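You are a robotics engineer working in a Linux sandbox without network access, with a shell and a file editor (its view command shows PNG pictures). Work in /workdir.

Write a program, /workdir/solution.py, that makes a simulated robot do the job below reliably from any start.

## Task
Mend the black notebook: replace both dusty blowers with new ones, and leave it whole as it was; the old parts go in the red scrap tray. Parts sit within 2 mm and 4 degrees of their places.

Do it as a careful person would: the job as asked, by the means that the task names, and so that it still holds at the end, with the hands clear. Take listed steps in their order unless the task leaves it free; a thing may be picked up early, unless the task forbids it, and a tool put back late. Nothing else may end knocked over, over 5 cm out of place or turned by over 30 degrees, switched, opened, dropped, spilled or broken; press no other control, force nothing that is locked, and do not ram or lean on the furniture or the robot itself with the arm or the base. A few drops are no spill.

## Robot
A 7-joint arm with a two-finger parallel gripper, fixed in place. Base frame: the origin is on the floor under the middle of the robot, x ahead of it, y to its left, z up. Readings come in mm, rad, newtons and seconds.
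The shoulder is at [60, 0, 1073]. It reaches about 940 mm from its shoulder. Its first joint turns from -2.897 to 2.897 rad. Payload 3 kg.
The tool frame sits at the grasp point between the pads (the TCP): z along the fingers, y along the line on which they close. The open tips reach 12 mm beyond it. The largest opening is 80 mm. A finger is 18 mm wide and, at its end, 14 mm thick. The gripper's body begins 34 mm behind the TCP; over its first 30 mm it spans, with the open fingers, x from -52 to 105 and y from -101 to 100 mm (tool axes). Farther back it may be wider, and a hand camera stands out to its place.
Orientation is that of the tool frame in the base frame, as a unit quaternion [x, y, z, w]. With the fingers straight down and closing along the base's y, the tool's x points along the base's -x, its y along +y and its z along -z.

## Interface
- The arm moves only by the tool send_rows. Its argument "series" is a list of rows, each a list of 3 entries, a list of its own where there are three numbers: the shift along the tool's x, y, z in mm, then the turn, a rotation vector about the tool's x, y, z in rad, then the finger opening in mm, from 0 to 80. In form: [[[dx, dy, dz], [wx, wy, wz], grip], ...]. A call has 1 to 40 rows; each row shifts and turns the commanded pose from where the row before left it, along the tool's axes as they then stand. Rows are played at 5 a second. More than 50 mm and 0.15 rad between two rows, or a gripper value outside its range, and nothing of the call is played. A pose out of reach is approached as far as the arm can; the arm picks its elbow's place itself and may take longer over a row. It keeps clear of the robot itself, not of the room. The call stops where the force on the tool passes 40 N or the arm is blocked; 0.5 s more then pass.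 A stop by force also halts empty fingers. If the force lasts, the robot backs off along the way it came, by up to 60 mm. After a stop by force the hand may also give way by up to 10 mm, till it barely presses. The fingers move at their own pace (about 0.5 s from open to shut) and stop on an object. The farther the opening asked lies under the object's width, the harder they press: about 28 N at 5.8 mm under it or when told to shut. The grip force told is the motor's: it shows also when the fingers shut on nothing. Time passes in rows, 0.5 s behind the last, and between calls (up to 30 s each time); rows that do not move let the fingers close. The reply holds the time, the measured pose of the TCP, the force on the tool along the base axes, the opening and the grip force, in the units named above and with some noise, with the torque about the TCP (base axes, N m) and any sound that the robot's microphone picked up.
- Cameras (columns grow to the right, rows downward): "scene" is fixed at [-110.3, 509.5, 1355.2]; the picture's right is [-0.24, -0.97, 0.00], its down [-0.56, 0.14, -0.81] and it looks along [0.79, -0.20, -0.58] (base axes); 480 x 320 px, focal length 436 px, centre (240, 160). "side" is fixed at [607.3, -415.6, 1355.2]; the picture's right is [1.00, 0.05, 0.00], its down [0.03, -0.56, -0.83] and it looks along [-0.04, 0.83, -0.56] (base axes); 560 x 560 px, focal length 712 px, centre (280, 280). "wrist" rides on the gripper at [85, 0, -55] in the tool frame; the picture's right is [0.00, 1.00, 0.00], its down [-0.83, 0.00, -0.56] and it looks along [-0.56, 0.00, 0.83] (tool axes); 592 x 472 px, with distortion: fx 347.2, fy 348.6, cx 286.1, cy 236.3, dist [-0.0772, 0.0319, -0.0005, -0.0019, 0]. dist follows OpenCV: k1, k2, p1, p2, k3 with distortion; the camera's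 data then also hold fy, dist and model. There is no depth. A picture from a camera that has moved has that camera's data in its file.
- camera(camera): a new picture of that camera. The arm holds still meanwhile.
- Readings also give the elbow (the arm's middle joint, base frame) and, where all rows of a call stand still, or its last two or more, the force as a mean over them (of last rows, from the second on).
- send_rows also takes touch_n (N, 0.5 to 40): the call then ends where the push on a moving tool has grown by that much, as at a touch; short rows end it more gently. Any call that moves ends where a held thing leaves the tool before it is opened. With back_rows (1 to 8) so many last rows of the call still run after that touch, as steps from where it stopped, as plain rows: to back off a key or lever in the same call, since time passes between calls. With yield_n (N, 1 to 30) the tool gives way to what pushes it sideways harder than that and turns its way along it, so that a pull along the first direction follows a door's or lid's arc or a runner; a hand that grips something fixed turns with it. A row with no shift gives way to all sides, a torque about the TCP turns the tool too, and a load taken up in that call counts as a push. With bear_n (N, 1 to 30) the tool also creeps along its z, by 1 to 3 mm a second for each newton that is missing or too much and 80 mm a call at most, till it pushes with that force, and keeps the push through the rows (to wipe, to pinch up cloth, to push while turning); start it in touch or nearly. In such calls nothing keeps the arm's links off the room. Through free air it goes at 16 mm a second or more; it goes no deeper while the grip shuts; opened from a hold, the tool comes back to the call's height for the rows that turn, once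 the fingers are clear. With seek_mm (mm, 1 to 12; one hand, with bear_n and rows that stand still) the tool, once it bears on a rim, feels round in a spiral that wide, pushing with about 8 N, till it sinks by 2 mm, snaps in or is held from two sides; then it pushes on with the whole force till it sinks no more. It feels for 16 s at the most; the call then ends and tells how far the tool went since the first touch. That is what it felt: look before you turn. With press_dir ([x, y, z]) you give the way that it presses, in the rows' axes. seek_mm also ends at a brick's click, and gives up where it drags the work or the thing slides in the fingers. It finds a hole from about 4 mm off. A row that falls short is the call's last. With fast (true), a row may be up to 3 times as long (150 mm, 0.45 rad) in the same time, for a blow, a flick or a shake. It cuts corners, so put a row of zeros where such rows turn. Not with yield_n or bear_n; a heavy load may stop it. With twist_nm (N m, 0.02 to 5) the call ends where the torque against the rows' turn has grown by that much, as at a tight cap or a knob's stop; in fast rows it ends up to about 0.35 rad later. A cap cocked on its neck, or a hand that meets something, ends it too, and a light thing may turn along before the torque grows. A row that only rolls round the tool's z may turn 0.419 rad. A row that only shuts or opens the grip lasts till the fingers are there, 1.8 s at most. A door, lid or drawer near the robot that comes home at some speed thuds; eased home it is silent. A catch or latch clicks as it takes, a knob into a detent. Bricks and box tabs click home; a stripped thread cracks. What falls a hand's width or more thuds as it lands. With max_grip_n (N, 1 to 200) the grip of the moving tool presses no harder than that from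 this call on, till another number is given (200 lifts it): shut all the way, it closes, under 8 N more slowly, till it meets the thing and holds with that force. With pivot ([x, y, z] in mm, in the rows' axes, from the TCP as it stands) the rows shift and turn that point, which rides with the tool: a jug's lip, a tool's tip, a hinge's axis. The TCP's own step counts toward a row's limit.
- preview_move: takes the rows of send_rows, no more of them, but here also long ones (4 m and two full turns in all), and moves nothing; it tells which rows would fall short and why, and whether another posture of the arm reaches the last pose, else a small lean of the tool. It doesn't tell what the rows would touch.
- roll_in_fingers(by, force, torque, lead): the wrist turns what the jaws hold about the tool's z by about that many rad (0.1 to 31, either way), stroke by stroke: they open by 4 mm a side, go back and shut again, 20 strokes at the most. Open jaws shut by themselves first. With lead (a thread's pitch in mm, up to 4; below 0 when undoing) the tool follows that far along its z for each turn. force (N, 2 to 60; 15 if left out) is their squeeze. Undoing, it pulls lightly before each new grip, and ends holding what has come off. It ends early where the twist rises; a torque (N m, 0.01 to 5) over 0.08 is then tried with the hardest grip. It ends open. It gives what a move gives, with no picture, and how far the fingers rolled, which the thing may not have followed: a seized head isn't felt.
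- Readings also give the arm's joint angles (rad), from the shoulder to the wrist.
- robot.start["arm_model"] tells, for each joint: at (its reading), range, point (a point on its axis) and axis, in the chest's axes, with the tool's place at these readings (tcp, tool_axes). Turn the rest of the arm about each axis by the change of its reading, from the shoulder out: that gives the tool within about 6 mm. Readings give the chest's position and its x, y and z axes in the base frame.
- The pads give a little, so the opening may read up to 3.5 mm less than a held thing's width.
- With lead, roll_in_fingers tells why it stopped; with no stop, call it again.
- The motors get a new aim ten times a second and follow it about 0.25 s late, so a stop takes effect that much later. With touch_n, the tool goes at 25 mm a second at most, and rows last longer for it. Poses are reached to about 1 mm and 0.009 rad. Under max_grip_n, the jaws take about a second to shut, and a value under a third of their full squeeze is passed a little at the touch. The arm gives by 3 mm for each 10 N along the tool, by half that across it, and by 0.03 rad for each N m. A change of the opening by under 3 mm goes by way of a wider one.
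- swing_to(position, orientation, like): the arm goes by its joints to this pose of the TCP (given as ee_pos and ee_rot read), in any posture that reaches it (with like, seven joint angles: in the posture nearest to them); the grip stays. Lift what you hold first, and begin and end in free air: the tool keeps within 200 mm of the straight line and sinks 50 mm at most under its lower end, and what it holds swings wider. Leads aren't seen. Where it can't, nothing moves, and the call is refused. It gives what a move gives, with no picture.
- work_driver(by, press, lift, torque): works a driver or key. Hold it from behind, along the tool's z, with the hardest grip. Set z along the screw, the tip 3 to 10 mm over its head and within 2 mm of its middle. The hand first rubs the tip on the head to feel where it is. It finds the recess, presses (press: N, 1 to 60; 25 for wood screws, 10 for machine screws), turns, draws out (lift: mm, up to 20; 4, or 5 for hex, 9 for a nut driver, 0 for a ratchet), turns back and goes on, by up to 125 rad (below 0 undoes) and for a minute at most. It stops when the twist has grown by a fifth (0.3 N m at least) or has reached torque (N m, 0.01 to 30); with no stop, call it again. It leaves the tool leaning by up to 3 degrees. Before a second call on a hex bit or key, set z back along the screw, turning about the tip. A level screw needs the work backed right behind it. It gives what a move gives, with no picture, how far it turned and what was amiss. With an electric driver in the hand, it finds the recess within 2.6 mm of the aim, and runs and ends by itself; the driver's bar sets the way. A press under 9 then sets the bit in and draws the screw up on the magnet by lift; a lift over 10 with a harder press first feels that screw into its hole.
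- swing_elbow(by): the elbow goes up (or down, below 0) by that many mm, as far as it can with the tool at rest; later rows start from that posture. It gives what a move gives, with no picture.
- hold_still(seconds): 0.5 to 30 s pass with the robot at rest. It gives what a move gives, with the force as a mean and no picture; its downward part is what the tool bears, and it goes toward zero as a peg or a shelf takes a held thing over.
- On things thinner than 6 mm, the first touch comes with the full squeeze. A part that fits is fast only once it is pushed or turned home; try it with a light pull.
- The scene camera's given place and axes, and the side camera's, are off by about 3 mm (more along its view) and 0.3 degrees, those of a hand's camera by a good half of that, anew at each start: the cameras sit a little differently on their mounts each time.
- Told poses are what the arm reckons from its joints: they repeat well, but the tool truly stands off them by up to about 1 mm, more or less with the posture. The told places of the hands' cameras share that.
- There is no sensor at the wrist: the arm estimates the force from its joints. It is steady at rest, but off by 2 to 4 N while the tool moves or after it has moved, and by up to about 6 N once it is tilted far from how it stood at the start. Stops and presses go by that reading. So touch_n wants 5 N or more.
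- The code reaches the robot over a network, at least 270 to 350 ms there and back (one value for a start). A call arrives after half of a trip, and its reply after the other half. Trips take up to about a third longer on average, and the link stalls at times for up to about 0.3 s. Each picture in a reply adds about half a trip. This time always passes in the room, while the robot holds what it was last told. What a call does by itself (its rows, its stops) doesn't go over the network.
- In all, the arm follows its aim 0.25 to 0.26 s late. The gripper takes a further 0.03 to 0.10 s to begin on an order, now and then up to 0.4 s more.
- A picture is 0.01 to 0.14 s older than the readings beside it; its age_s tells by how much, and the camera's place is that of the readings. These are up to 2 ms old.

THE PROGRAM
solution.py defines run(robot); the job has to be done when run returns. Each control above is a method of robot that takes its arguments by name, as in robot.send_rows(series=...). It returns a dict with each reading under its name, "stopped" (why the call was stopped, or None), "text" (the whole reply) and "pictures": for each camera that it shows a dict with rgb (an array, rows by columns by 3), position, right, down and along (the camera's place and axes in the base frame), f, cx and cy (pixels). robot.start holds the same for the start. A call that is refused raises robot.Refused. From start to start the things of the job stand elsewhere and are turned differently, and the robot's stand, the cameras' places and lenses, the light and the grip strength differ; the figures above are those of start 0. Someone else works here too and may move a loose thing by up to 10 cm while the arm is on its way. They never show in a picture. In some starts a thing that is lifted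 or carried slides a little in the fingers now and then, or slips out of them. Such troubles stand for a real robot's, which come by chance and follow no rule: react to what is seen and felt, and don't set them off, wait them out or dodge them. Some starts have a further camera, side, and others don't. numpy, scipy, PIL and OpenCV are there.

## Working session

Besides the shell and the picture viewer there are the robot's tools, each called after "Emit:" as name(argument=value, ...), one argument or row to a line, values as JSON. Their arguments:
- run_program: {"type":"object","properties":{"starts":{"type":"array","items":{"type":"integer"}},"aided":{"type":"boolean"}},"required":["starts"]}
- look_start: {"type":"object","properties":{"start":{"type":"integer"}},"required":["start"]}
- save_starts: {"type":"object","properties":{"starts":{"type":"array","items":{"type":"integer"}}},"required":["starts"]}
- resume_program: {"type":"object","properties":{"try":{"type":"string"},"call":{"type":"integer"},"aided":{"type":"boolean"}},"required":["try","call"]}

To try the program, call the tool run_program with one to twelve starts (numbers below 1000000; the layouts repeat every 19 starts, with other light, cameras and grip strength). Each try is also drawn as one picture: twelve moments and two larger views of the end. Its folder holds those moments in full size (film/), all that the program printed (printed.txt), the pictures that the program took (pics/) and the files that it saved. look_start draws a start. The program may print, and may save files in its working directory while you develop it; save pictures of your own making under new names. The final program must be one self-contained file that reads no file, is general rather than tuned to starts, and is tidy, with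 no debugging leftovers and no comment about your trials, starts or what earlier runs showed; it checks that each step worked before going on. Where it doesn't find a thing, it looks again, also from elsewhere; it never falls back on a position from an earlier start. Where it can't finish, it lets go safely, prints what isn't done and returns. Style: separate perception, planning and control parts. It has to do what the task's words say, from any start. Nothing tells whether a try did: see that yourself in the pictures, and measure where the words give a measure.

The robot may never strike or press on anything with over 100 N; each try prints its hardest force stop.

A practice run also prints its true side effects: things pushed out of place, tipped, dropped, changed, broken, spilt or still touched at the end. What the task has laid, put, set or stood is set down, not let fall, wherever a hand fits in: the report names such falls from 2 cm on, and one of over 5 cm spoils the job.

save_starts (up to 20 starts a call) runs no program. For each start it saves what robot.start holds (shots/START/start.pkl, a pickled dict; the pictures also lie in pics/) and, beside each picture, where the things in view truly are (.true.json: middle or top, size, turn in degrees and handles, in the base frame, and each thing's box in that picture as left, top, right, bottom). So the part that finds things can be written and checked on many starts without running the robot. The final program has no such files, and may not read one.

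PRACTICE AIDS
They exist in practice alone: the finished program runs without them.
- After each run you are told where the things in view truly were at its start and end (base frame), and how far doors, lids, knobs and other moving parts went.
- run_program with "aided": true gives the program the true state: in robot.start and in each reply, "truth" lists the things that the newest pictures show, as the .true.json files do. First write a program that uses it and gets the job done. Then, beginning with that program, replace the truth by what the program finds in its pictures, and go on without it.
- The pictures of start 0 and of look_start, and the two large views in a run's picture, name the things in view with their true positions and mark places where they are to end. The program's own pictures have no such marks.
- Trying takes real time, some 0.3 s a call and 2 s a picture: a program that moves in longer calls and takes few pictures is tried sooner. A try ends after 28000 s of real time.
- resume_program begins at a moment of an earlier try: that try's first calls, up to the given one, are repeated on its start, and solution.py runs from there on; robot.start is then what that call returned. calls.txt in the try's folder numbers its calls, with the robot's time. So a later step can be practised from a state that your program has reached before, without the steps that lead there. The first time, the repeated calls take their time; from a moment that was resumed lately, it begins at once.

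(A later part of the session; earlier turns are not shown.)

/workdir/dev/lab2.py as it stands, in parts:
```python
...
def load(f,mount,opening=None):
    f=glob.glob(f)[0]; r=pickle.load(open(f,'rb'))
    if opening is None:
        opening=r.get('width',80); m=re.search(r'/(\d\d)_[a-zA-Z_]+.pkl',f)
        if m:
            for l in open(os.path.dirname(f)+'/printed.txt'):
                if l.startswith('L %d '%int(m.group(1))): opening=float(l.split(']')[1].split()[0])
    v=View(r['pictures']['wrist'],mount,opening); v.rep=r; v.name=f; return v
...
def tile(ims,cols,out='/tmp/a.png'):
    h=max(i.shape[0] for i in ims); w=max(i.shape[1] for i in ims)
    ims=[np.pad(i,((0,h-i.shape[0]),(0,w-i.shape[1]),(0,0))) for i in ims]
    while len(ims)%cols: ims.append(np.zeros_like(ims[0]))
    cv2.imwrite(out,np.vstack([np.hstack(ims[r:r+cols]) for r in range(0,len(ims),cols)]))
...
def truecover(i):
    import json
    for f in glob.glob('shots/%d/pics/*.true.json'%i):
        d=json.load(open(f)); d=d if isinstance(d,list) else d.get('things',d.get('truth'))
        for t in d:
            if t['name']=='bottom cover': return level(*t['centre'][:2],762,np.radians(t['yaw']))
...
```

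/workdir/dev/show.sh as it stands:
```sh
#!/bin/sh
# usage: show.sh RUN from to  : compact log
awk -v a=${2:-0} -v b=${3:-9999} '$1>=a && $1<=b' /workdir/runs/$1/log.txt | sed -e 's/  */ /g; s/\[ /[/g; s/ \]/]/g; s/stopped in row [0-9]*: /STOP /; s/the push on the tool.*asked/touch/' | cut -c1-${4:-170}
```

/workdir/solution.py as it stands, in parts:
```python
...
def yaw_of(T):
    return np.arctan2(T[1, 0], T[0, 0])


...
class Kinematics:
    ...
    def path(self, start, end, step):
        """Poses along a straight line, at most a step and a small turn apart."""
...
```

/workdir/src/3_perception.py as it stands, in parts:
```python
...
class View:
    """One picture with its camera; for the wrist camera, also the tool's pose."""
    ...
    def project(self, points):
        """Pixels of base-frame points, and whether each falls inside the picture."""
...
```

Emit:
run_program(
  starts=[23,29,30,22,20,16,11,35],
)

```text
start 23: the program ran to its end; ended at 748 s after 374 calls; force stops 0; side effects: none; picture: runs/023_start23/film.png
truly, at the start (base frame, mm): new blower middle [420.0, 605.0, 744.0], turned 0.0 degrees; new blower middle [520.0, 605.0, 744.0], turned 0.0 degrees; bottom cover middle [180.0, 545.0, 765.0], turned 0.0 degrees; scrap top [470.0, 470.0, 738.0], turned 0.0 degrees; red scrap tray middle [470.0, 470.0, 746.0], turned 0.0 degrees
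truly, at the end (base frame, mm): new blower middle [82.0, 587.0, 750.0], turned 0.0 degrees; new blower middle [278.0, 587.0, 750.0], turned 0.0 degrees; bottom cover middle [180.0, 545.0, 766.0], turned 0.0 degrees; dusty blower middle [426.0, 472.0, 743.0], turned -3.0 degrees; dusty blower middle [512.0, 471.0, 743.0], turned 0.0 degrees; scrap top [470.0, 470.0, 738.0], turned 0.0 degrees; red scrap tray middle [470.0, 470.0, 746.0], turned 0.0 degrees; blue work board middle [295.0, 535.0, 729.0], turned 0.0 degrees; solid state drive middle [750.0, 520.0, 727.0], turned -2.0 degrees; black notebook middle [180.0, 548.0, 748.0], turned 0.0 degrees; laptop battery middle [790.0, 430.0, 728.0], turned 1.0 degrees; computer mouse middle [459.0, 804.0, 741.0], turned -4.0 degrees
truly, parts that move: laptop lid turns from 0 (shut) to 130 (open) degrees: -0 at the start, -0 to -0 on the way, -0 at the end
setbacks ['24 the arm could not go on', '28 the arm could not go on', '32 the arm could not go on', '54 dropped cover', '89 dropped heat pipe', '123 dropped dusty blower', '154 a part slipped out of the fingers', '189 the new blower slid in the fingers', '212 dropped new blower', '248 dropped new blower', '284 dropped heat pipe', '325 dropped cover']

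start 29: the program ran to its end; ended at 132 s after 60 calls; force stops 0; side effects: none; picture: runs/023_start29/film.png
truly, at the start (base frame, mm): new blower middle [370.0, 555.0, 744.0], turned 0.0 degrees; new blower middle [470.0, 555.0, 744.0], turned 0.0 degrees; bottom cover middle [130.0, 495.0, 765.0], turned 0.0 degrees; scrap top [420.0, 420.0, 738.0], turned 0.0 degrees; black notebook middle [130.0, 498.0, 748.0], turned 0.0 degrees
truly, at the end (base frame, mm): new blower middle [370.0, 555.0, 744.0], turned 0.0 degrees; new blower middle [470.0, 555.0, 744.0], turned 0.0 degrees; bottom cover middle [130.0, 495.0, 765.0], turned 0.0 degrees; scrap top [420.0, 420.0, 738.0], turned 0.0 degrees; black notebook middle [130.0, 498.0, 748.0], turned 0.0 degrees
Stopped: the arm could not go on. Not done: find the tray and the new blowers; take the cover off; look into the notebook; take the heat pipe out; scrap the first dusty blower; scrap the second dusty blower; fit the first new blower; fit the second new blower; put the heat pipe back; put the cover back; check the scrap tray.
setbacks ['24 the arm could not go on', '28 the arm could not go on', '32 the arm could not go on', '36 the arm could not go on', '40 the arm could not go on', '44 the arm could not go on', '48 the arm could not go on', '52 the arm could not go on', '56 the arm could not go on', '60 the arm could not go on']

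start 30: the program ran to its end; ended at 584 s after 279 calls; force stops 0; side effects: none; picture: runs/023_start30/film.png
truly, at the start (base frame, mm): new blower middle [470.0, 605.0, 744.0], turned 0.0 degrees; new blower middle [570.0, 605.0, 744.0], turned 0.0 degrees; bottom cover middle [230.0, 545.0, 765.0], turned 0.0 degrees; scrap top [520.0, 470.0, 738.0], turned 0.0 degrees; red scrap tray middle [520.0, 470.0, 746.0], turned 0.0 degrees; blue work board middle [345.0, 535.0, 729.0], turned 0.0 degrees; black notebook middle [230.0, 548.0, 748.0], turned 0.0 degrees
truly, at the end (base frame, mm): new blower middle [132.0, 586.0, 750.0], turned 0.0 degrees; new blower middle [328.0, 586.0, 750.0], turned 0.0 degrees; bottom cover middle [230.0, 544.0, 765.0], turned 0.0 degrees; dusty blower middle [477.0, 470.0, 743.0], turned 0.0 degrees; dusty blower middle [562.0, 471.0, 743.0], turned 0.0 degrees; scrap top [520.0, 470.0, 738.0], turned 0.0 degrees; red scrap tray middle [520.0, 470.0, 746.0], turned 0.0 degrees; blue work board middle [345.0, 535.0, 729.0], turned 0.0 degrees; solid state drive middle [800.0, 520.0, 727.0], turned -2.0 degrees; black notebook middle [230.0, 547.0, 748.0], turned 0.0 degrees; laptop battery middle [840.0, 430.0, 728.0], turned 1.0 degrees; computer mouse middle [509.0, 804.0, 741.0], turned -4.0 degrees
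truly, parts that move: laptop lid turns from 0 (shut) to 130 (open) degrees: -0 at the start, -0 to -0 on the way, -0 at the end
setbacks ['60 dropped heat pipe', '67 the heat pipe was not where it had been', '118 dropped dusty blower', '155 dropped new blower', '191 dropped new blower', '227 dropped heat pipe']

start 22: the program ran to its end; ended at 775 s after 398 calls; force stops 0; side effects: none; picture: runs/023_start22/film.png
truly, at the start (base frame, mm): new blower middle [583.0, 202.0, 744.0], turned -45.0 degrees; new blower middle [654.0, 131.0, 744.0], turned -45.0 degrees; bottom cover middle [371.0, 329.0, 765.0], turned -45.0 degrees; scrap top [523.0, 71.0, 738.0], turned -45.0 degrees; red scrap tray middle [523.0, 71.0, 746.0], turned -45.0 degrees; solid state drive middle [757.0, -92.0, 727.0], turned -47.0 degrees; laptop battery middle [721.0, -184.0, 728.0], turned -44.0 degrees; blue work board middle [445.0, 241.0, 729.0], turned -45.0 degrees; blue parts tray middle [803.0, -201.0, 729.0], turned -45.0 degrees
truly, at the end (base frame, mm): new blower middle [332.0, 428.0, 750.0], turned -45.0 degrees; new blower middle [470.0, 289.0, 750.0], turned -45.0 degrees; bottom cover middle [371.0, 329.0, 765.0], turned -45.0 degrees; dusty blower middle [493.0, 101.0, 743.0], turned -46.0 degrees; dusty blower middle [554.0, 41.0, 743.0], turned -45.0 degrees; scrap top [523.0, 71.0, 738.0], turned -45.0 degrees; red scrap tray middle [523.0, 71.0, 746.0], turned -45.0 degrees; blue work board middle [445.0, 241.0, 729.0], turned -45.0 degrees; solid state drive middle [757.0, -92.0, 727.0], turned -47.0 degrees; black notebook middle [373.0, 331.0, 748.0], turned -45.0 degrees; laptop battery middle [721.0, -184.0, 728.0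], turned -44.0 degrees; computer mouse middle [752.0, 315.0, 741.0], turned -49.0 degrees
truly, parts that move: laptop lid turns from 0 (shut) to 130 (open) degrees: -0 at the start, -0 to -0 on the way, -0 at the end
setbacks ['43 dropped cover', '78 dropped heat pipe', '111 dropped dusty blower', '144 dropped dusty blower', '181 dropped new blower', '236 dropped new blower', '273 dropped heat pipe', '314 dropped cover', '348 a part slipped out of the fingers', '364 a part slipped out of the fingers']

start 20: the program ran to its end; ended at 609 s after 307 calls; force stops 0; side effects: none; picture: runs/023_start20/film.png
truly, at the start (base frame, mm): new blower middle [470.0, 655.0, 744.0], turned 0.0 degrees; new blower middle [570.0, 655.0, 744.0], turned 0.0 degrees; bottom cover middle [230.0, 595.0, 765.0], turned 0.0 degrees; scrap top [520.0, 520.0, 738.0], turned 0.0 degrees
truly, at the end (base frame, mm): new blower middle [132.0, 636.0, 750.0], turned 0.0 degrees; new blower middle [328.0, 637.0, 750.0], turned 0.0 degrees; bottom cover middle [230.0, 595.0, 766.0], turned 0.0 degrees; dusty blower middle [478.0, 520.0, 743.0], turned 0.0 degrees; dusty blower middle [562.0, 520.0, 743.0], turned 0.0 degrees; scrap top [520.0, 520.0, 738.0], turned 0.0 degrees; red scrap tray middle [520.0, 520.0, 746.0], turned 0.0 degrees; blue work board middle [345.0, 585.0, 729.0], turned 0.0 degrees; solid state drive middle [800.0, 570.0, 727.0], turned -2.0 degrees; black notebook middle [230.0, 598.0, 748.0], turned 0.0 degrees; laptop battery middle [840.0, 480.0, 728.0], turned 1.0 degrees; computer mouse middle [509.0, 854.0, 741.0], turned -4.0 degrees
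truly, parts that move: laptop lid turns from 0 (shut) to 130 (open) degrees: -0 at the start, -0 to -0 on the way, -0 at the end
setbacks ['40 dropped cover', '75 dropped heat pipe', '108 dropped dusty blower', '160 dropped new blower', '235 dropped heat pipe', '276 dropped cover']

start 16: the program ran to its end; ended at 636 s after 314 calls; force stops 0; side effects: none; picture: runs/023_start16/film.png
truly, at the start (base frame, mm): new blower middle [420.0, 705.0, 744.0], turned 0.0 degrees; new blower middle [520.0, 705.0, 744.0], turned 0.0 degrees; bottom cover middle [180.0, 645.0, 765.0], turned 0.0 degrees; scrap top [470.0, 570.0, 738.0], turned 0.0 degrees; red scrap tray middle [470.0, 570.0, 746.0], turned 0.0 degrees; blue work board middle [295.0, 635.0, 729.0], turned 0.0 degrees
truly, at the end (base frame, mm): new blower middle [82.0, 686.0, 750.0], turned 0.0 degrees; new blower middle [278.0, 687.0, 750.0], turned 0.0 degrees; bottom cover middle [180.0, 644.0, 765.0], turned 0.0 degrees; dusty blower middle [428.0, 570.0, 743.0], turned 0.0 degrees; dusty blower middle [513.0, 570.0, 743.0], turned 0.0 degrees; scrap top [470.0, 570.0, 738.0], turned 0.0 degrees; red scrap tray middle [470.0, 570.0, 746.0], turned 0.0 degrees; blue work board middle [295.0, 635.0, 729.0], turned 0.0 degrees; solid state drive middle [750.0, 620.0, 727.0], turned -2.0 degrees; black notebook middle [180.0, 647.0, 748.0], turned 0.0 degrees; laptop battery middle [790.0, 530.0, 728.0], turned 1.0 degrees; computer mouse middle [459.0, 904.0, 741.0], turned -4.0 degrees
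truly, parts that move: laptop lid turns from 0 (shut) to 130 (open) degrees: -0 at the start, -0 to -0 on the way, -0 at the end
setbacks ['37 dropped cover', '72 dropped heat pipe', '105 dropped dusty blower', '153 a part slipped out of the fingers', '189 dropped new blower', '225 dropped heat pipe', '265 dropped cover']

start 11: the program ran to its end; ended at 596 s after 286 calls; force stops 0; side effects: none; picture: runs/023_start11/film.png
truly, at the start (base frame, mm): new blower middle [470.0, 605.0, 744.0], turned 0.0 degrees; new blower middle [570.0, 605.0, 744.0], turned 0.0 degrees; bottom cover middle [230.0, 545.0, 765.0], turned 0.0 degrees; scrap top [520.0, 470.0, 738.0], turned 0.0 degrees; black notebook middle [230.0, 548.0, 748.0], turned 0.0 degrees; blue work board middle [345.0, 535.0, 729.0], turned 0.0 degrees; red scrap tray middle [520.0, 470.0, 746.0], turned 0.0 degrees
truly, at the end (base frame, mm): new blower middle [132.0, 586.0, 750.0], turned 0.0 degrees; new blower middle [328.0, 587.0, 750.0], turned 0.0 degrees; bottom cover middle [230.0, 545.0, 765.0], turned 0.0 degrees; dusty blower middle [478.0, 470.0, 743.0], turned -1.0 degrees; dusty blower middle [564.0, 470.0, 743.0], turned 1.0 degrees; scrap top [520.0, 470.0, 738.0], turned 0.0 degrees; red scrap tray middle [520.0, 470.0, 746.0], turned 0.0 degrees; blue work board middle [345.0, 535.0, 729.0], turned 0.0 degrees; solid state drive middle [800.0, 520.0, 727.0], turned -2.0 degrees; black notebook middle [230.0, 548.0, 748.0], turned 0.0 degrees; laptop battery middle [840.0, 430.0, 728.0], turned 1.0 degrees; computer mouse middle [509.0, 804.0, 741.0], turned -4.0 degrees
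truly, parts that move: laptop lid turns from 0 (shut) to 130 (open) degrees: -0 at the start, -0 to -0 on the way, -0 at the end
setbacks ['57 dropped heat pipe', '91 dropped dusty blower', '124 dropped dusty blower', '158 dropped new blower', '194 dropped new blower', '255 dropped cover']

start 35: the program ran to its end; ended at 649 s after 325 calls; force stops 0; side effects: none; picture: runs/023_start35/film.png
truly, at the start (base frame, mm): new blower middle [420.0, 705.0, 744.0], turned 0.0 degrees; new blower middle [520.0, 705.0, 744.0], turned 0.0 degrees; bottom cover middle [180.0, 645.0, 765.0], turned 0.0 degrees; scrap top [470.0, 570.0, 738.0], turned 0.0 degrees; black notebook middle [180.0, 648.0, 748.0], turned 0.0 degrees; blue work board middle [295.0, 635.0, 729.0], turned 0.0 degrees
truly, at the end (base frame, mm): new blower middle [82.0, 686.0, 750.0], turned 0.0 degrees; new blower middle [278.0, 686.0, 750.0], turned 0.0 degrees; bottom cover middle [180.0, 644.0, 765.0], turned 0.0 degrees; dusty blower middle [426.0, 570.0, 743.0], turned 0.0 degrees; dusty blower middle [512.0, 570.0, 743.0], turned 0.0 degrees; scrap top [470.0, 570.0, 738.0], turned 0.0 degrees; red scrap tray middle [470.0, 570.0, 746.0], turned 0.0 degrees; blue work board middle [295.0, 635.0, 729.0], turned 0.0 degrees; solid state drive middle [750.0, 620.0, 727.0], turned -2.0 degrees; black notebook middle [180.0, 647.0, 748.0], turned 0.0 degrees; laptop battery middle [790.0, 530.0, 728.0], turned 1.0 degrees; computer mouse middle [459.0, 904.0, 741.0], turned -4.0 degrees
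truly, parts that move: laptop lid turns from 0 (shut) to 130 (open) degrees: -0 at the start, -0 to -0 on the way, -0 at the end
setbacks ['36 dropped cover', '71 dropped heat pipe', '105 dropped dusty blower', '156 dropped new blower', '192 dropped new blower', '200 the fingers met something at the new blower', '254 dropped heat pipe']
```

```bash
cd /workdir; dev/show.sh 023_start29 0 37 230; echo; dev/show.sh 023_start23 20 42 230; echo; dev/show.sh 021_start29 18 30 200
```

```text
 0 STEP find_notebook t=0
 1 mv 11 [146.2 431.1 1049.8 -101.4 0.2] w 79.9 F [-1.3 2.1 0.6] q [1.3 -0.3 0.1] 
 3 mv 4 [-0.3 -19.9 140.1 -90. 0.3] w 79.9 F [0.8 2.2 1.] q [1.3 0.1 0.1] 
 5 mv 3 [81.1 -20.4 99.4 -90. 0.3] w 79.9 F [-2.6 0.3 -0.4] q [1.3 0.2 -0.] 
 7 mv 4 [-79.8 -20.3 100.3 -90. 0.1] w 79.9 F [0.4 1.2 -1.3] q [1.5 0.2 0.1] 
 9 mv 13 [-39.6 0.2 99.9 179.9 0.1] w 79.9 F [-1.2 1.8 -1.2] q [1.6 0.2 -0.1] 
 11 mv 25 [40. 0.3 100.2 0.4 0.3] w 79.9 F [-3.1 0.7 1.4] q [1.1 0.2 0.3] 
 12 CALIB misfit 0.38 [-0.9 1.1 0.7 0.2 2.8 -2.7]
 13 mv 2 [0.6 -0.5 117.1 -0. 0.1] w 51.0 F [0.6 0.8 -1.] q [1.1 0.2 0.3] 
 14 SEE cover 0.87 [0.2 -0.1 -0.1 -0. 0.1] d [0.2 -0.1 -0.1 0.9 -0.8 -0.4] 
 15 mv 9 {'touch_n': 12} [0.4 -0.1 36. 0.1 0.] w 51.0 F [-0.5 1.5 -0.1] q [1.2 0.4 0.2] 
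 16 SEE cover 0.86 [0.4 -0.2 -0.3 -0. 0.1] d [0.1 -0.2 -0.2 -0. 0.4 -0.3] 
 17 mv 23 {'touch_n': 6} [0.5 0.1 10.6 -0. 0.] w 51.0 F [-2.5 0.2 0.9] q [1.2 0.5 0.2] STOP the force on the tool changed by as much as was asked; the commanded po
 18 SEE cover 0.78 [0.1 -0.1 -0.2 -0. 0.1] d [-0.3 0.2 0.1 0.4 0.3 0.2] 
 19 mv 3 [0.2 -0.4 30.1 -0. 0.] w 51.0 F [-0.8 0.2 -2.7] q [1.2 0.4 0.2] 
 19 MOUNT dz 1.34 [-0.9 0.4 1.8 0.2 2.8 -2.7] bias [0.6 0. -0.1]
 19 STEP survey t=40
 20 mv 1 [0.3 -0.5 36.3 -0. 0.] w 51.0 F [-0.7 0.2 -2.2] q [1.2 0.4 0.2] 
 21 mv 13 [-379.5 -99.5 229.9 -90.2 0.2] w 79.9 F [0. -0.3 -2.3] q [0.6 0.3 1.7] 
 22 mv 8 [-81.1 -96. 229.9 -126. 0.3] w 79.9 F [0.2 0.5 -1.3] q [-0.4 0.7 2.] 
 23 SWING [-80.5 -96.6 229.9 -126.3 0.1] q [1.8 -0.3 -0.2 2.7 -0.1 0.8 0.7] None
 24 mv 8 [-294.4 -97.7 229.8 -100.2 0.2] w 79.9 F [-0.6 0.6 0.5] q [2.7 -0.2 -0.6] 
 24 SETBACK the arm could not go on
 25 mv 6 [-79.8 -96.4 230.1 -128.2 0.4] w 79.9 F [-1.4 0.4 -0.4] q [2.2 -0.4 -0.6] 
 26 mv 1 [-80.3 -96.2 230.2 -126.2 0.3] w 79.9 F [-0.5 0.4 -0.5] q [2.2 -0.4 -0.6] 
 27 SWING [-80.2 -95.9 229.4 -126.3 0.3] q [1.8 -0.3 -0.2 2.7 -0.1 0.8 0.7] None
 28 mv 8 [-294.6 -98.3 230.1 -100.3 0.5] w 79.9 F [-1.2 -0.2 -0.5] q [2.7 -0.2 -0.6] 
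 28 SETBACK the arm could not go on
 29 mv 6 [-79.7 -95.9 229.1 -128.3 0.5] w 79.9 F [-1.6 0.5 0.2] q [2.2 -0.4 -0.6] 
 30 mv 1 [-79.9 -96. 229.3 -126.4 0.4] w 79.9 F [-0.8 0.2 0.7] q [2.2 -0.4 -0.6] 
 31 SWING [-80.7 -96.7 229.7 -126.3 0.1] q [1.8 -0.3 -0.2 2.7 -0.1 0.8 0.7] None
 32 mv 8 [-293.8 -97.8 230.1 -100.3 0.2] w 79.9 F [-0.9 1.1 -0.4] q [2.7 -0.2 -0.6] 
 32 SETBACK the arm could not go on
 33 mv 6 [-80.1 -96.5 229.7 -128.1 0.3] w 79.9 F [-3.5 0.5 1.4] q [2.2 -0.4 -0.6] 
 34 mv 1 [-80.6 -96.3 229.8 -126.4 0.4] w 79.9 F [-2.9 -0.8 -0.6] q [2.2 -0.4 -0.6] 
 35 SWING [-80.7 -96. 230.1 -126.3 0.1] q [1.8 -0.3 -0.2 2.6 -0.1 0.8 0.7] None
 36 mv 8 [-292.6 -98.2 229.4 -100.5 0.1] w 79.9 F [-0.1 1.9 0.6] q [2.7 -0.2 -0.6] 
 36 SETBACK the arm could not go on
 37 mv 6 [-80.1 -96.2 230.4 -128. 0.1] w 79.9 F [-2.6 1.2 -1.4] q [2.2 -0.4 -0.6] 

 20 mv 1 [-0.4 -0.9 37.2 -0.1 0.2] w 51.0 F [-2.8 1.1 -2.5] q [0.8 0.6 0.5] 
 21 mv 13 [-379.5 -99.4 230.4 -90.4 0.2] w 80.0 F [-1.4 -0.5 -3.6] q [0.6 0.3 1.6] 
 22 mv 7 [-131.9 -146.5 230.1 -118.6 0.1] w 80.0 F [-1.4 2.7 -2.7] q [-0.5 0.7 2.1] 
 23 SWING [-132.7 -145.8 229.7 -118.5 0.1] q [1.8 -0.3 -0.2 2.7 -0.1 0.8 0.6] None
 24 mv 7 [-357.1 -103.8 229.2 -92.7 0.1] w 80.0 F [-1.6 2.1 -1.] q [1.9 -0. 0.1] 
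 24 SETBACK the arm could not go on
 25 mv 6 [-132.1 -145.6 229.7 -119.1 0.3] w 80.0 F [-2.2 0.8 -1.1] q [1.7 -0.3 -0.1] 
 26 mv 1 [-132. -145.1 229.9 -118.5 0.3] w 80.0 F [-1.8 2.6 -2.2] q [1.7 -0.3 -0.1] 
 27 SWING [-132.2 -145.9 230. -118.6 0.2] q [1.6 -0.3 0. 2.7 0. 0.8 0.5] None
 28 mv 7 [-347. -106.1 229.7 -93.7 0.2] w 80.0 F [-0.2 1.6 -2.2] q [1.7 -0.1 0.3] 
 28 SETBACK the arm could not go on
 29 mv 6 [-132. -146. 229.7 -119.3 0.1] w 80.0 F [-2.7 -0.1 0.6] q [1.6 -0.3 0.] 
 30 mv 1 [-131.9 -146. 229.7 -118.6 0.1] w 80.0 F [-2.6 1.8 -0.7] q [1.6 -0.3 0.] 
 31 SWING [-131.9 -146. 229.7 -118.5 0.2] q [1.6 -0.3 0. 2.7 0. 0.8 0.5] None
 32 mv 7 [-346.3 -105.4 229.5 -94.2 0.3] w 80.0 F [-2.8 1.5 -0.9] q [1.7 -0.1 0.3] 
 32 SETBACK the arm could not go on
 33 mv 6 [-130.8 -145.4 228.6 -119.7 0.7] w 80.0 F [-2.2 1.3 -0.8] q [1.5 -0.3 0.1] 
 34 mv 1 [-131.3 -145.1 228.6 -118.5 0.4] w 80.0 F [0. 0.9 0.4] q [1.5 -0.3 0.1] 
 35 SWING [-132.5 -146.1 229.6 -118.6 0.4] q [1.5 -0.3 0.1 2.7 0. 0.8 0.5] None
 36 mv 7 [-369.2 -101.7 231.4 -91.3 0.4] w 80.0 F [-1.6 1.5 -2.6] q [2.7 -0. -0.6] 
 37 NOTFOUND scrap tray 2.8s
 37 NOTFOUND new blower 3.2s
 37 NOTFOUND new blower 3.2s
 38 mv 17 [306.2 -106.5 228.2 -90.6 0.6] w 80.0 F [-1.7 1.8 -0.9] q [1.7 0.5 -1.] 
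 39 mv 6 [158.4 -260.4 229.1 -90.6 0.4] w 80.0 F [-2.4 1.8 0.3] q [1.7 -0.5 -0.9] 
 40 SWING [153.7 -254.1 229.8 -90.1 0.2] q [1. -0.3 -0.2 2.7 -0.1 0.8 -0.7] None
 41 mv 6 [298.7 -98.5 228.9 -90.1 0.] w 80.0 F [-1.1 1.1 -2.2] q [1. 0.3 -0.2] 
 42 FOUND scrap tray 0.90 [289.7 -75.2 -3.8 -0. 0.] 2.9s
 42 FOUND new blower 0.83 [240. 59. -10.5 -0.8 1.2] 3.0s
 42 FOUND new blower 0.83 [339.9 59.4 -11. -0.5 1.5] 3.1s
 42 STEP lay_aside t=94
 42 PLAN cover lack 0.0 cost 0.28 from [0. 0. 13.3 -0. 0.] to [-440. -40. -25.7 -0. 0.] w44 0.0s

 18 SEE cover 0.77 [0.1 -0.1 -0.3 -0. 0.1] d [-0.4 0.1 -0. 0.3 0.1 0.2] 
 19 mv 3 [0.1 -0.1 30.5 0. 0.2] w 51.0 F [-1.5 1.4 -0.4] q [1.2 0.4 0.2] 
 19 MOUNT dz 1.21 [-0.8 0.3 1.8 -0. 2.2 -2.3] bias [0.5 0.1 -0.]
 19 STEP survey t=40
 20 mv 1 [0.3 -0.1 36.6 0. 0.2] w 51.0 F [-0.1 2.3 0.5] q [1.2 0.4 0.2] 
 21 mv 13 [-378.3 -97.6 231. -89.9 0.2] w 79.9 F [-0.5 -1. -0.3] q [0.6 0.3 1.7] 
 22 mv 3 [-314.1 -180.4 230.9 -89.9 0.1] w 79.9 F [-1.8 1.4 -0.3] q [0.5 1.2 1.9] 
 24 mv 3 [-379.5 -98.6 230.9 -89.9 0.2] w 79.9 F [-0.9 0.6 -2.3] q [0.8 1.1 1.7] 
 25 NOTFOUND scrap tray 3.0s
 25 NOTFOUND new blower 3.6s
 25 NOTFOUND new blower 3.1s
 26 mv 3 [-314.5 -180.7 231.1 -89.9 0.3] w 79.9 F [-1.4 -0.4 -0.1] q [0.5 1.2 1.9] 
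 28 mv 16 [302.5 -98. 229.6 -89.8 0.4] w 79.9 F [-0.7 1.3 0.2] q [-0.5 1.4 1.8] 
 29 mv 4 [205. -201.9 230.4 -89.9 0.1] w 79.9 F [0.9 0.6 -1.9] q [-0.8 1.4 1.9] 
 30 SWING [203.3 -202.2 230. -90. 0.2] q [1.4 -0.4 -0.6 2.6 -0.3 0.9 -0.5] None
```

```bash
cd /workdir; ls runs/023_start29 runs/023_start29/film; sed -n 20,30p runs/023_start29/calls.txt | cut -c1-300; cat runs/022*/printed.txt | cut -c1-260 | head -30; python3 -c "
import pickle,numpy as np
st=pickle.load(open('shots/10/start.pkl','rb')); print(st.keys()); print(st['arm_model'])"
```

```text
runs/023_start29:
calls.txt
film
film.png
log.txt
pics
printed.txt
rec.pkl
solution.py

runs/023_start29/film:
00_0s.png
01_15s.png
02_32s.png
03_38s.png
04_55s.png
05_66s.png
06_76s.png
07_91s.png
08_102s.png
09_108s.png
10_124s.png
11_132s.png
20 41.0 s send_rows
21 45.9 s send_rows
22 49.1 s send_rows
23 55.2 s swing_to
24 58.3 s send_rows
25 60.4 s send_rows
26 61.5 s send_rows
27 63.3 s swing_to
28 66.2 s send_rows
29 68.5 s send_rows
30 69.6 s send_rows
start [2.26, 0.46, -0.09, 2.18, 0.09, 0.5, -1.04] [ -70.  169. 1320.] [-382.  -33.   54.] 0 119.2 
(-381, -45, 140) -90 every row is in reach
(-381, -45, 140) 0 every row is in reach
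(-381, -45, 140) 90 every row is in reach
(-440, -40, -25) 0 every row is in reach
(-520, -40, -25) 0 every row is in reach
(-440, -100, -25) 0 every row is in reach
(-600, -40, -25) 0 every row is in reach
(-380, -100, 230) -90 every row is in reach
(-381, -45, 140) 0 [2.17, 0.25, 0.01, 2.23, -0.0, 0.67, -0.96] [ -29.  130. 1359.] [-381.  -45.  139.] 0 125.8 
(-381, -45, 140) -90 [2.18, 0.24, -0.01, 2.23, 0.0, 0.66, -0.02] [ -29.  128. 1360.] [-381.  -45.  140.] -54 128.7 stopped in row 10: the arm was blocked (arm near the robot's body); th
(-381, -45, 140) 0 [2.03, 0.25, 0.15, 2.23, -0.06, 0.67, -0.92] [ -20.  135. 1359.] [-381.  -45.  140.] 0 132.2 
(-440, -40, 0) 0 [2.16, 0.64, 0.08, 2.04, -0.1, 0.47, -0.83] [ -88.  208. 1277.] [-440.  -40.    1.] 0 135.6 
(-520, -40, 0) 0 [2.22, 0.75, 0.13, 1.82, -0.16, 0.57, -0.68] [-116.  213. 1247.] [-520.  -40.   -0.] 0 139.1 
(-520, -100, 0) 0 [2.23, 0.68, 0.18, 1.99, -0.24, 0.5, -0.56] [-112.  197. 1269.] [-521. -100.    0.] 0 142.6 
(-520, -40, 110) 0 [2.11, 0.55, 0.25, 1.86, -0.18, 0.76, -0.67] [ -78.  188. 1302.] [-519.  -40.  110.] 0 146.1 
(-440, -40, 110) 0 [1.99, 0.41, 0.26, 2.09, -0.18, 0.65, -0.78] [ -41.  173. 1331.] [-439.  -40.  109.] 0 149.6 
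(-440, -40, 110) -90 [2.11, 0.4, 0.15, 2.08, -0.09, 0.67, 0.74] [ -52.  165. 1331.] [-441.  -40.  110.] -90 153.1 
(-300, -40, 140) -90 [1.9, 0.16, 0.13, 2.36, -0.04, 0.63, 0.49] [   7.  119. 1372.] [-300.  -40.  140.] -90 156.6 
(-440, -40, 140) -90 [2.05, 0.35, 0.22, 2.08, -0.12, 0.72, 0.77] [ -39.  155. 1343.] [-441.  -41.  140.] -90 160.2 
(-200, -40, 140) 0 [1.52, 0.08, 0.32, 2.48, -0.03, 0.6, -1.28] [  39.  103. 1382.] [-200.  -38.  140.] 0 163.7 
dict_keys(['stopped', 'text', 'clock', 'ee_pos', 'ee_rot', 'contact_force', 'moment', 'grip_width', 'gripper_force', 'joint angles', 'elbow', 'chest position', 'chest axes', 'pictures', 'arm_model'])
{'at': [0.6552, -0.0644, 0.01222, 2.25043, -0.00017, 0.95627, 0.66672], 'range': [[-2.86234, 2.86234], [-1.72788, 1.72788], [-2.86234, 2.86234], [0.10472, 3.03687], [-2.86234, 2.86234], [-0.57596, 3.12414], [-3.64774, 2.07694]], 'point': [[60.0, 0.0, 0.0], [60.0, 0.0, 0.0], [43.9, -12.4, 315.3], [108.5, 38.6, 320.7], [392.3, 262.0, 166.4], [392.3, 262.0, 166.4], [461.4, 316.4, 59.4]], 'axis': [[0.0, 0.0, 1.0], [-0.6093, 0.7929, 0.0], [-0.0511, -0.0393, 0.9979], [-0.619, 0.7854, -0.0008], [0.6417, 0.5052, -0.5771], [-0.6191, 0.7854, -0.0009], [0.0002, -0.0011, -1.0]], 'slides': [False, False, False, False, False, False, False], 'tcp': [461.4, 316.3, -40.6], 'tool_axes': [[-1.0, -0.0009, -0.0002], [-0.0009, 1.0, -0.0011], [0.0002, -0.0011, -1.0]]}
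```

View /workdir/runs/023_start29/film.png

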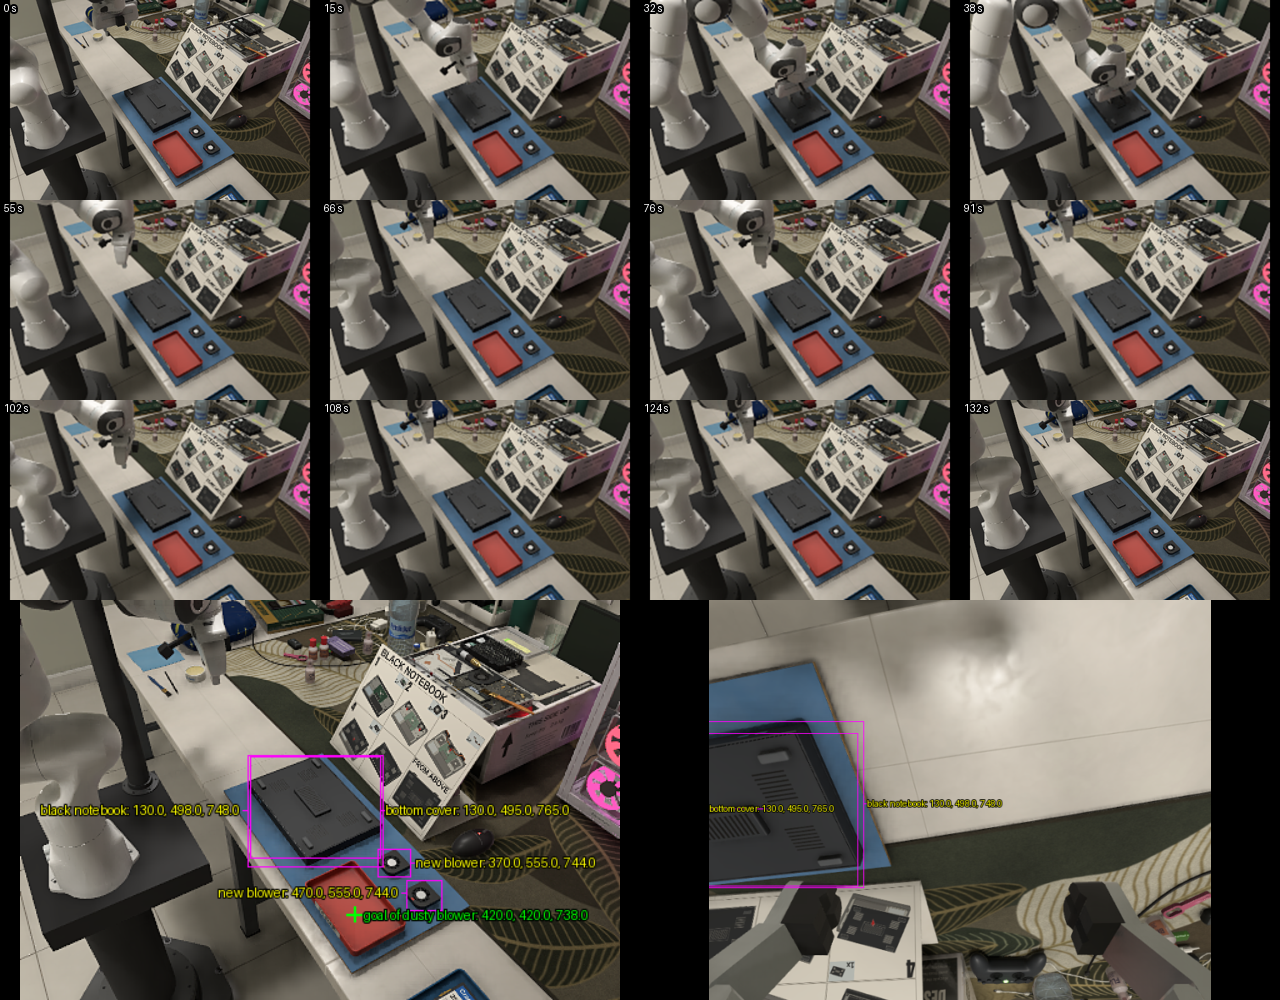

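```bash
cd /workdir; cat > /tmp/q.py <<'EOF'
import sys; sys.path.insert(0,'dev')
from lab2 import *
for i in range(19):
    st=pickle.load(open('shots/%d/start.pkl'%i,'rb')); B=truecover(i)
    print(i,'cover',B[:2,3].round(),round(np.degrees(yaw_of(B))),{k:np.round(p['position']) for k,p in st['pictures'].items() if k!='wrist'},np.round(st['chest position']))
EOF
python3 /tmp/q.py; cat runs/022*/solution.py | tail -40
```

```text
0 cover [512. 400.] -45 {'scene': array([-110.,  510., 1355.]), 'side': array([ 607., -416., 1355.])} [   0.    0. 1073.]
1 cover [230. 595.] 0 {'scene': array([ 800.,   40., 1284.]), 'side': array([1251., -444., 1637.])} [  -0.   -0. 1073.]
2 cover [495. -80.] -90 {'scene': array([ 167., -686., 1437.]), 'side': array([  -91., -1196.,  1923.])} [   0.    0. 1073.]
3 cover [371. 329.] -45 {'scene': array([-278.,  342., 1286.]), 'side': array([ 568., -482., 1286.])} [   0.    0. 1073.]
4 cover [180. 545.] 0 {'scene': array([-283.,  272., 1415.]), 'side': array([-873.,   43., 1822.])} [   0.   -0. 1073.]
5 cover [130. 545.] 0 {'scene': array([-426.,  347., 1322.]), 'side': array([ 695.,  216., 1519.])} [   0.   -0. 1073.]
6 cover [371. 329.] -45 {'scene': array([ 558., -362., 1451.]), 'side': array([-571.,  377., 1475.])} [  -0.    0. 1073.]
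7 cover [230. 595.] 0 {'scene': array([1165., -109., 1556.]), 'side': array([-238.,  378., 1512.])} [   0.    0. 1073.]
8 cover [445. -30.] -90 {'scene': array([ 240.,  466., 1399.]), 'side': array([-311.,  770., 1942.])} [  -0.   -0. 1073.]
9 cover [495. -80.] -90 {'scene': array([  64., -577., 1503.]), 'side': array([  75.,  218., 1484.])} [  -0.    0. 1073.]
10 cover [130. 495.] 0 {'scene': array([-628.,  -31., 1490.]), 'side': array([-1305.,  -409.,  1947.])} [   0.   -0. 1073.]
11 cover [230. 545.] 0 {'scene': array([1117., -147., 1479.]), 'side': array([-558.,   41., 1479.])} [  -0.   -0. 1073.]
12 cover [130. 595.] 0 {'scene': array([-231.,  440., 1557.]), 'side': array([ 120., 1039., 1557.])} [  -0.    0. 1073.]
13 cover [130. 495.] 0 {'scene': array([-388.,  288., 1404.]), 'side': array([  99.,  959., 1544.])} [  -0.    0. 1073.]
14 cover [477. 223.] -45 {'scene': array([ -14.,  474., 1384.]), 'side': array([ 679., -526., 1384.])} [  -0.   -0. 1073.]
15 cover [180. 545.] 0 {'scene': array([-216.,  309., 1493.]), 'side': array([ 741.,  298., 1539.])} [   0.   -0. 1073.]
16 cover [180. 645.] 0 {'scene': array([-404.,  348., 1856.]), 'side': array([ 747.,  324., 1577.])} [   0.    0. 1073.]
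17 cover [442. 400.] -45 {'scene': array([-351.,  388., 1693.]), 'side': array([ 777., -688., 1466.])} [   0.    0. 1073.]
18 cover [130. 545.] 0 {'scene': array([ 767.,  220., 1455.]), 'side': array([1341., -102., 1836.])} [   0.    0. 1073.]


def rectangle(x, y):
    return [(x[0], y[0]), (x[1], y[0]), (x[1], y[1]), (x[0], y[1]), (x[0], y[0])]


def arc(x, y, radius, start=0.0, end=2 * np.pi, pieces=24):
    angles = np.linspace(start, end, pieces + 1)
    return list(zip(x + radius * np.cos(angles), y + radius * np.sin(angles)))


def rounded(x, y, radius):
    path = []
    for k, (sx, sy) in enumerate(((1, 1), (-1, 1), (-1, -1), (1, -1))):
        path += arc(sx * (x - radius), sy * (y - radius), radius,
                    k * np.pi / 2, (k + 1) * np.pi / 2, 5)
    return path + path[:1]


def mirrored(path, sx, sy=1, at=(0, 0)):
    """A mirrored and shifted path that keeps its sense of rotation."""
    return [(at[0] + sx * x, at[1] + sy * y) for x, y in path][::sx * sy]


def hand(frame, at, heading=0.0, lean=0.0):
    return frame @ level(*at, heading) @ pose(turn=(np.pi, 0, 0)) @ pose(turn=(0, lean, 0))
def run(robot):
    s=robot.start; B=level(130,495,762)
    def P(r): return pose(r['ee_pos'],Rotation.from_quat(r['ee_rot']).as_rotvec())
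    def rows(a,b,n):
        sh=b[:3,3]-a[:3,3]; t=turn_of(inverse(a)@b); ps=[a]
        for k in range(1,n+1):
            T=a@pose(turn=t*k/n); T[:3,3]=a[:3,3]+sh*k/n; ps.append(T)
        return [[*offset(p,q).reshape(2,3).tolist(),80] for p,q in zip(ps,ps[1:])]
    def show(tag,r): print(tag,np.round(r['joint angles'],2).tolist(),np.round(r['elbow']),np.round(apply(inverse(B),r['ee_pos'])),round(np.degrees(yaw_of(P(r)))),r['clock'],(r['stopped'] or '')[:70])
    a=P(s); show('start',s)
    for at,h in [((-381,-45,140),-90),((-381,-45,140),0),((-381,-45,140),90),((-440,-40,-25),0),((-520,-40,-25),0),((-440,-100,-25),0),((-600,-40,-25),0),((-380,-100,230),-90)]:
        r=robot.preview_move(series=rows(a,hand(B,at,np.radians(h)),13)); print(at,h,r['text'][:330].replace('\n',' | '))
    for at,h in [((-381,-45,140),0),((-381,-45,140),-90),((-381,-45,140),0),((-440,-40,0),0),((-520,-40,0),0),((-520,-100,0),0),((-520,-40,110),0),((-440,-40,110),0),((-440,-40,110),-90),((-300,-40,140),-90),((-440,-40,140),-90),((-200,-40,140),0)]:
        r=robot.send_rows(series=rows(a,hand(B,at,np.radians(h)),13)); a=P(r); show('%s %d'%(at,h),r)
```

```bash
cd /workdir; cat > /tmp/q.py <<'EOF'
import sys; sys.path.insert(0,'dev')
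from lab2 import *
ims=[]
for i,c in ((2,'side'),(10,'side'),(12,'side'),(8,'side'),(4,'side'),(7,'scene')):
    st=pickle.load(open('shots/%d/start.pkl'%i,'rb')); p=st['pictures'][c]; v=View(p); im=np.ascontiguousarray(p['rgb'][:,:,::-1])
    for x,y,col in ((-200,190,(0,0,255)),(-100,200,(0,255,0)),(60,0,(255,0,0))):
        pts=np.array([(x,y,z) for z in range(700,1700,100)],float); px,ok=v.project(pts)
        for q in px[ok]: cv2.circle(im,tuple(int(a) for a in q),2,col,-1)
    ims.append(im)
tile(ims,3)
EOF
python3 /tmp/q.py
```

```text
(no output)
```

View /tmp/a.png

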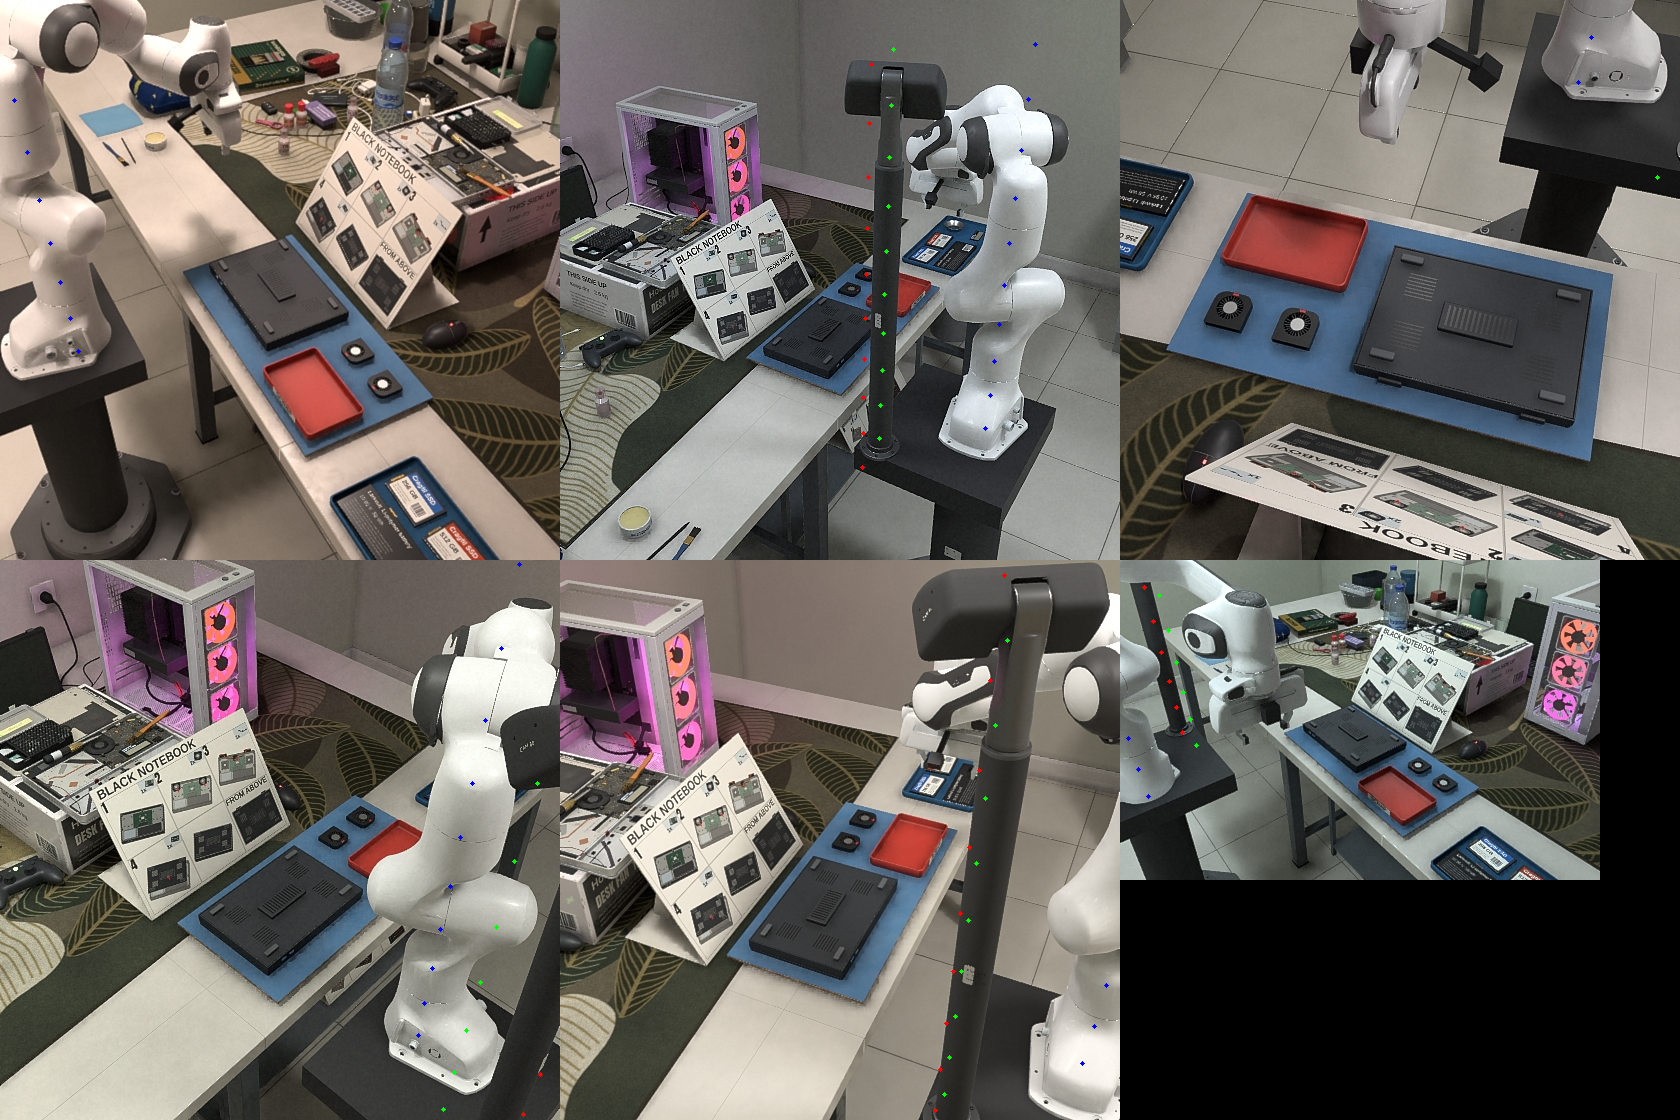

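Emit:
save_starts(
  starts=[29,23,32],
)

```text
shots/29: start.pkl, pics/000_scene.true.json, pics/000_wrist.true.json, pics/000_side.true.json
shots/23: start.pkl, pics/000_scene.true.json, pics/000_wrist.true.json, pics/000_side.true.json
shots/32: start.pkl, pics/000_scene.true.json, pics/000_wrist.true.json, pics/000_side.true.json
```

```bash
cd /workdir; cat > /tmp/q.py <<'EOF'
import sys; sys.path.insert(0,'dev')
from lab2 import *
ims=[]
for i in (29,23,10):
  st=pickle.load(open('shots/%d/start.pkl'%i,'rb'))
  for c in ('scene','side'):
    if c not in st['pictures']: continue
    p=st['pictures'][c]; v=View(p); im=np.ascontiguousarray(p['rgb'][:,:,::-1]); print(i,c,p['position'])
    for x,y,col in ((-190,160,(0,0,255)),(-240,160,(0,255,0)),(-190,110,(255,0,0))):
        pts=np.array([(x,y,z) for z in range(700,1700,50)],float); px,ok=v.project(pts)
        for q in px[ok]: cv2.circle(im,tuple(int(a) for a in q),2,col,-1)
    ims.append(im)
tile(ims,3)
EOF
python3 /tmp/q.py
```

```text
29 scene [ 940.8   20.9 1664.8]
29 side [1623.5 -388.7 2111.4]
23 scene [ 831.   100.4 1445.5]
23 side [-327.5  321.3 1445.5]
10 scene [-628.3  -31.3 1489.8]
10 side [-1305.3  -408.6  1947.3]
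```

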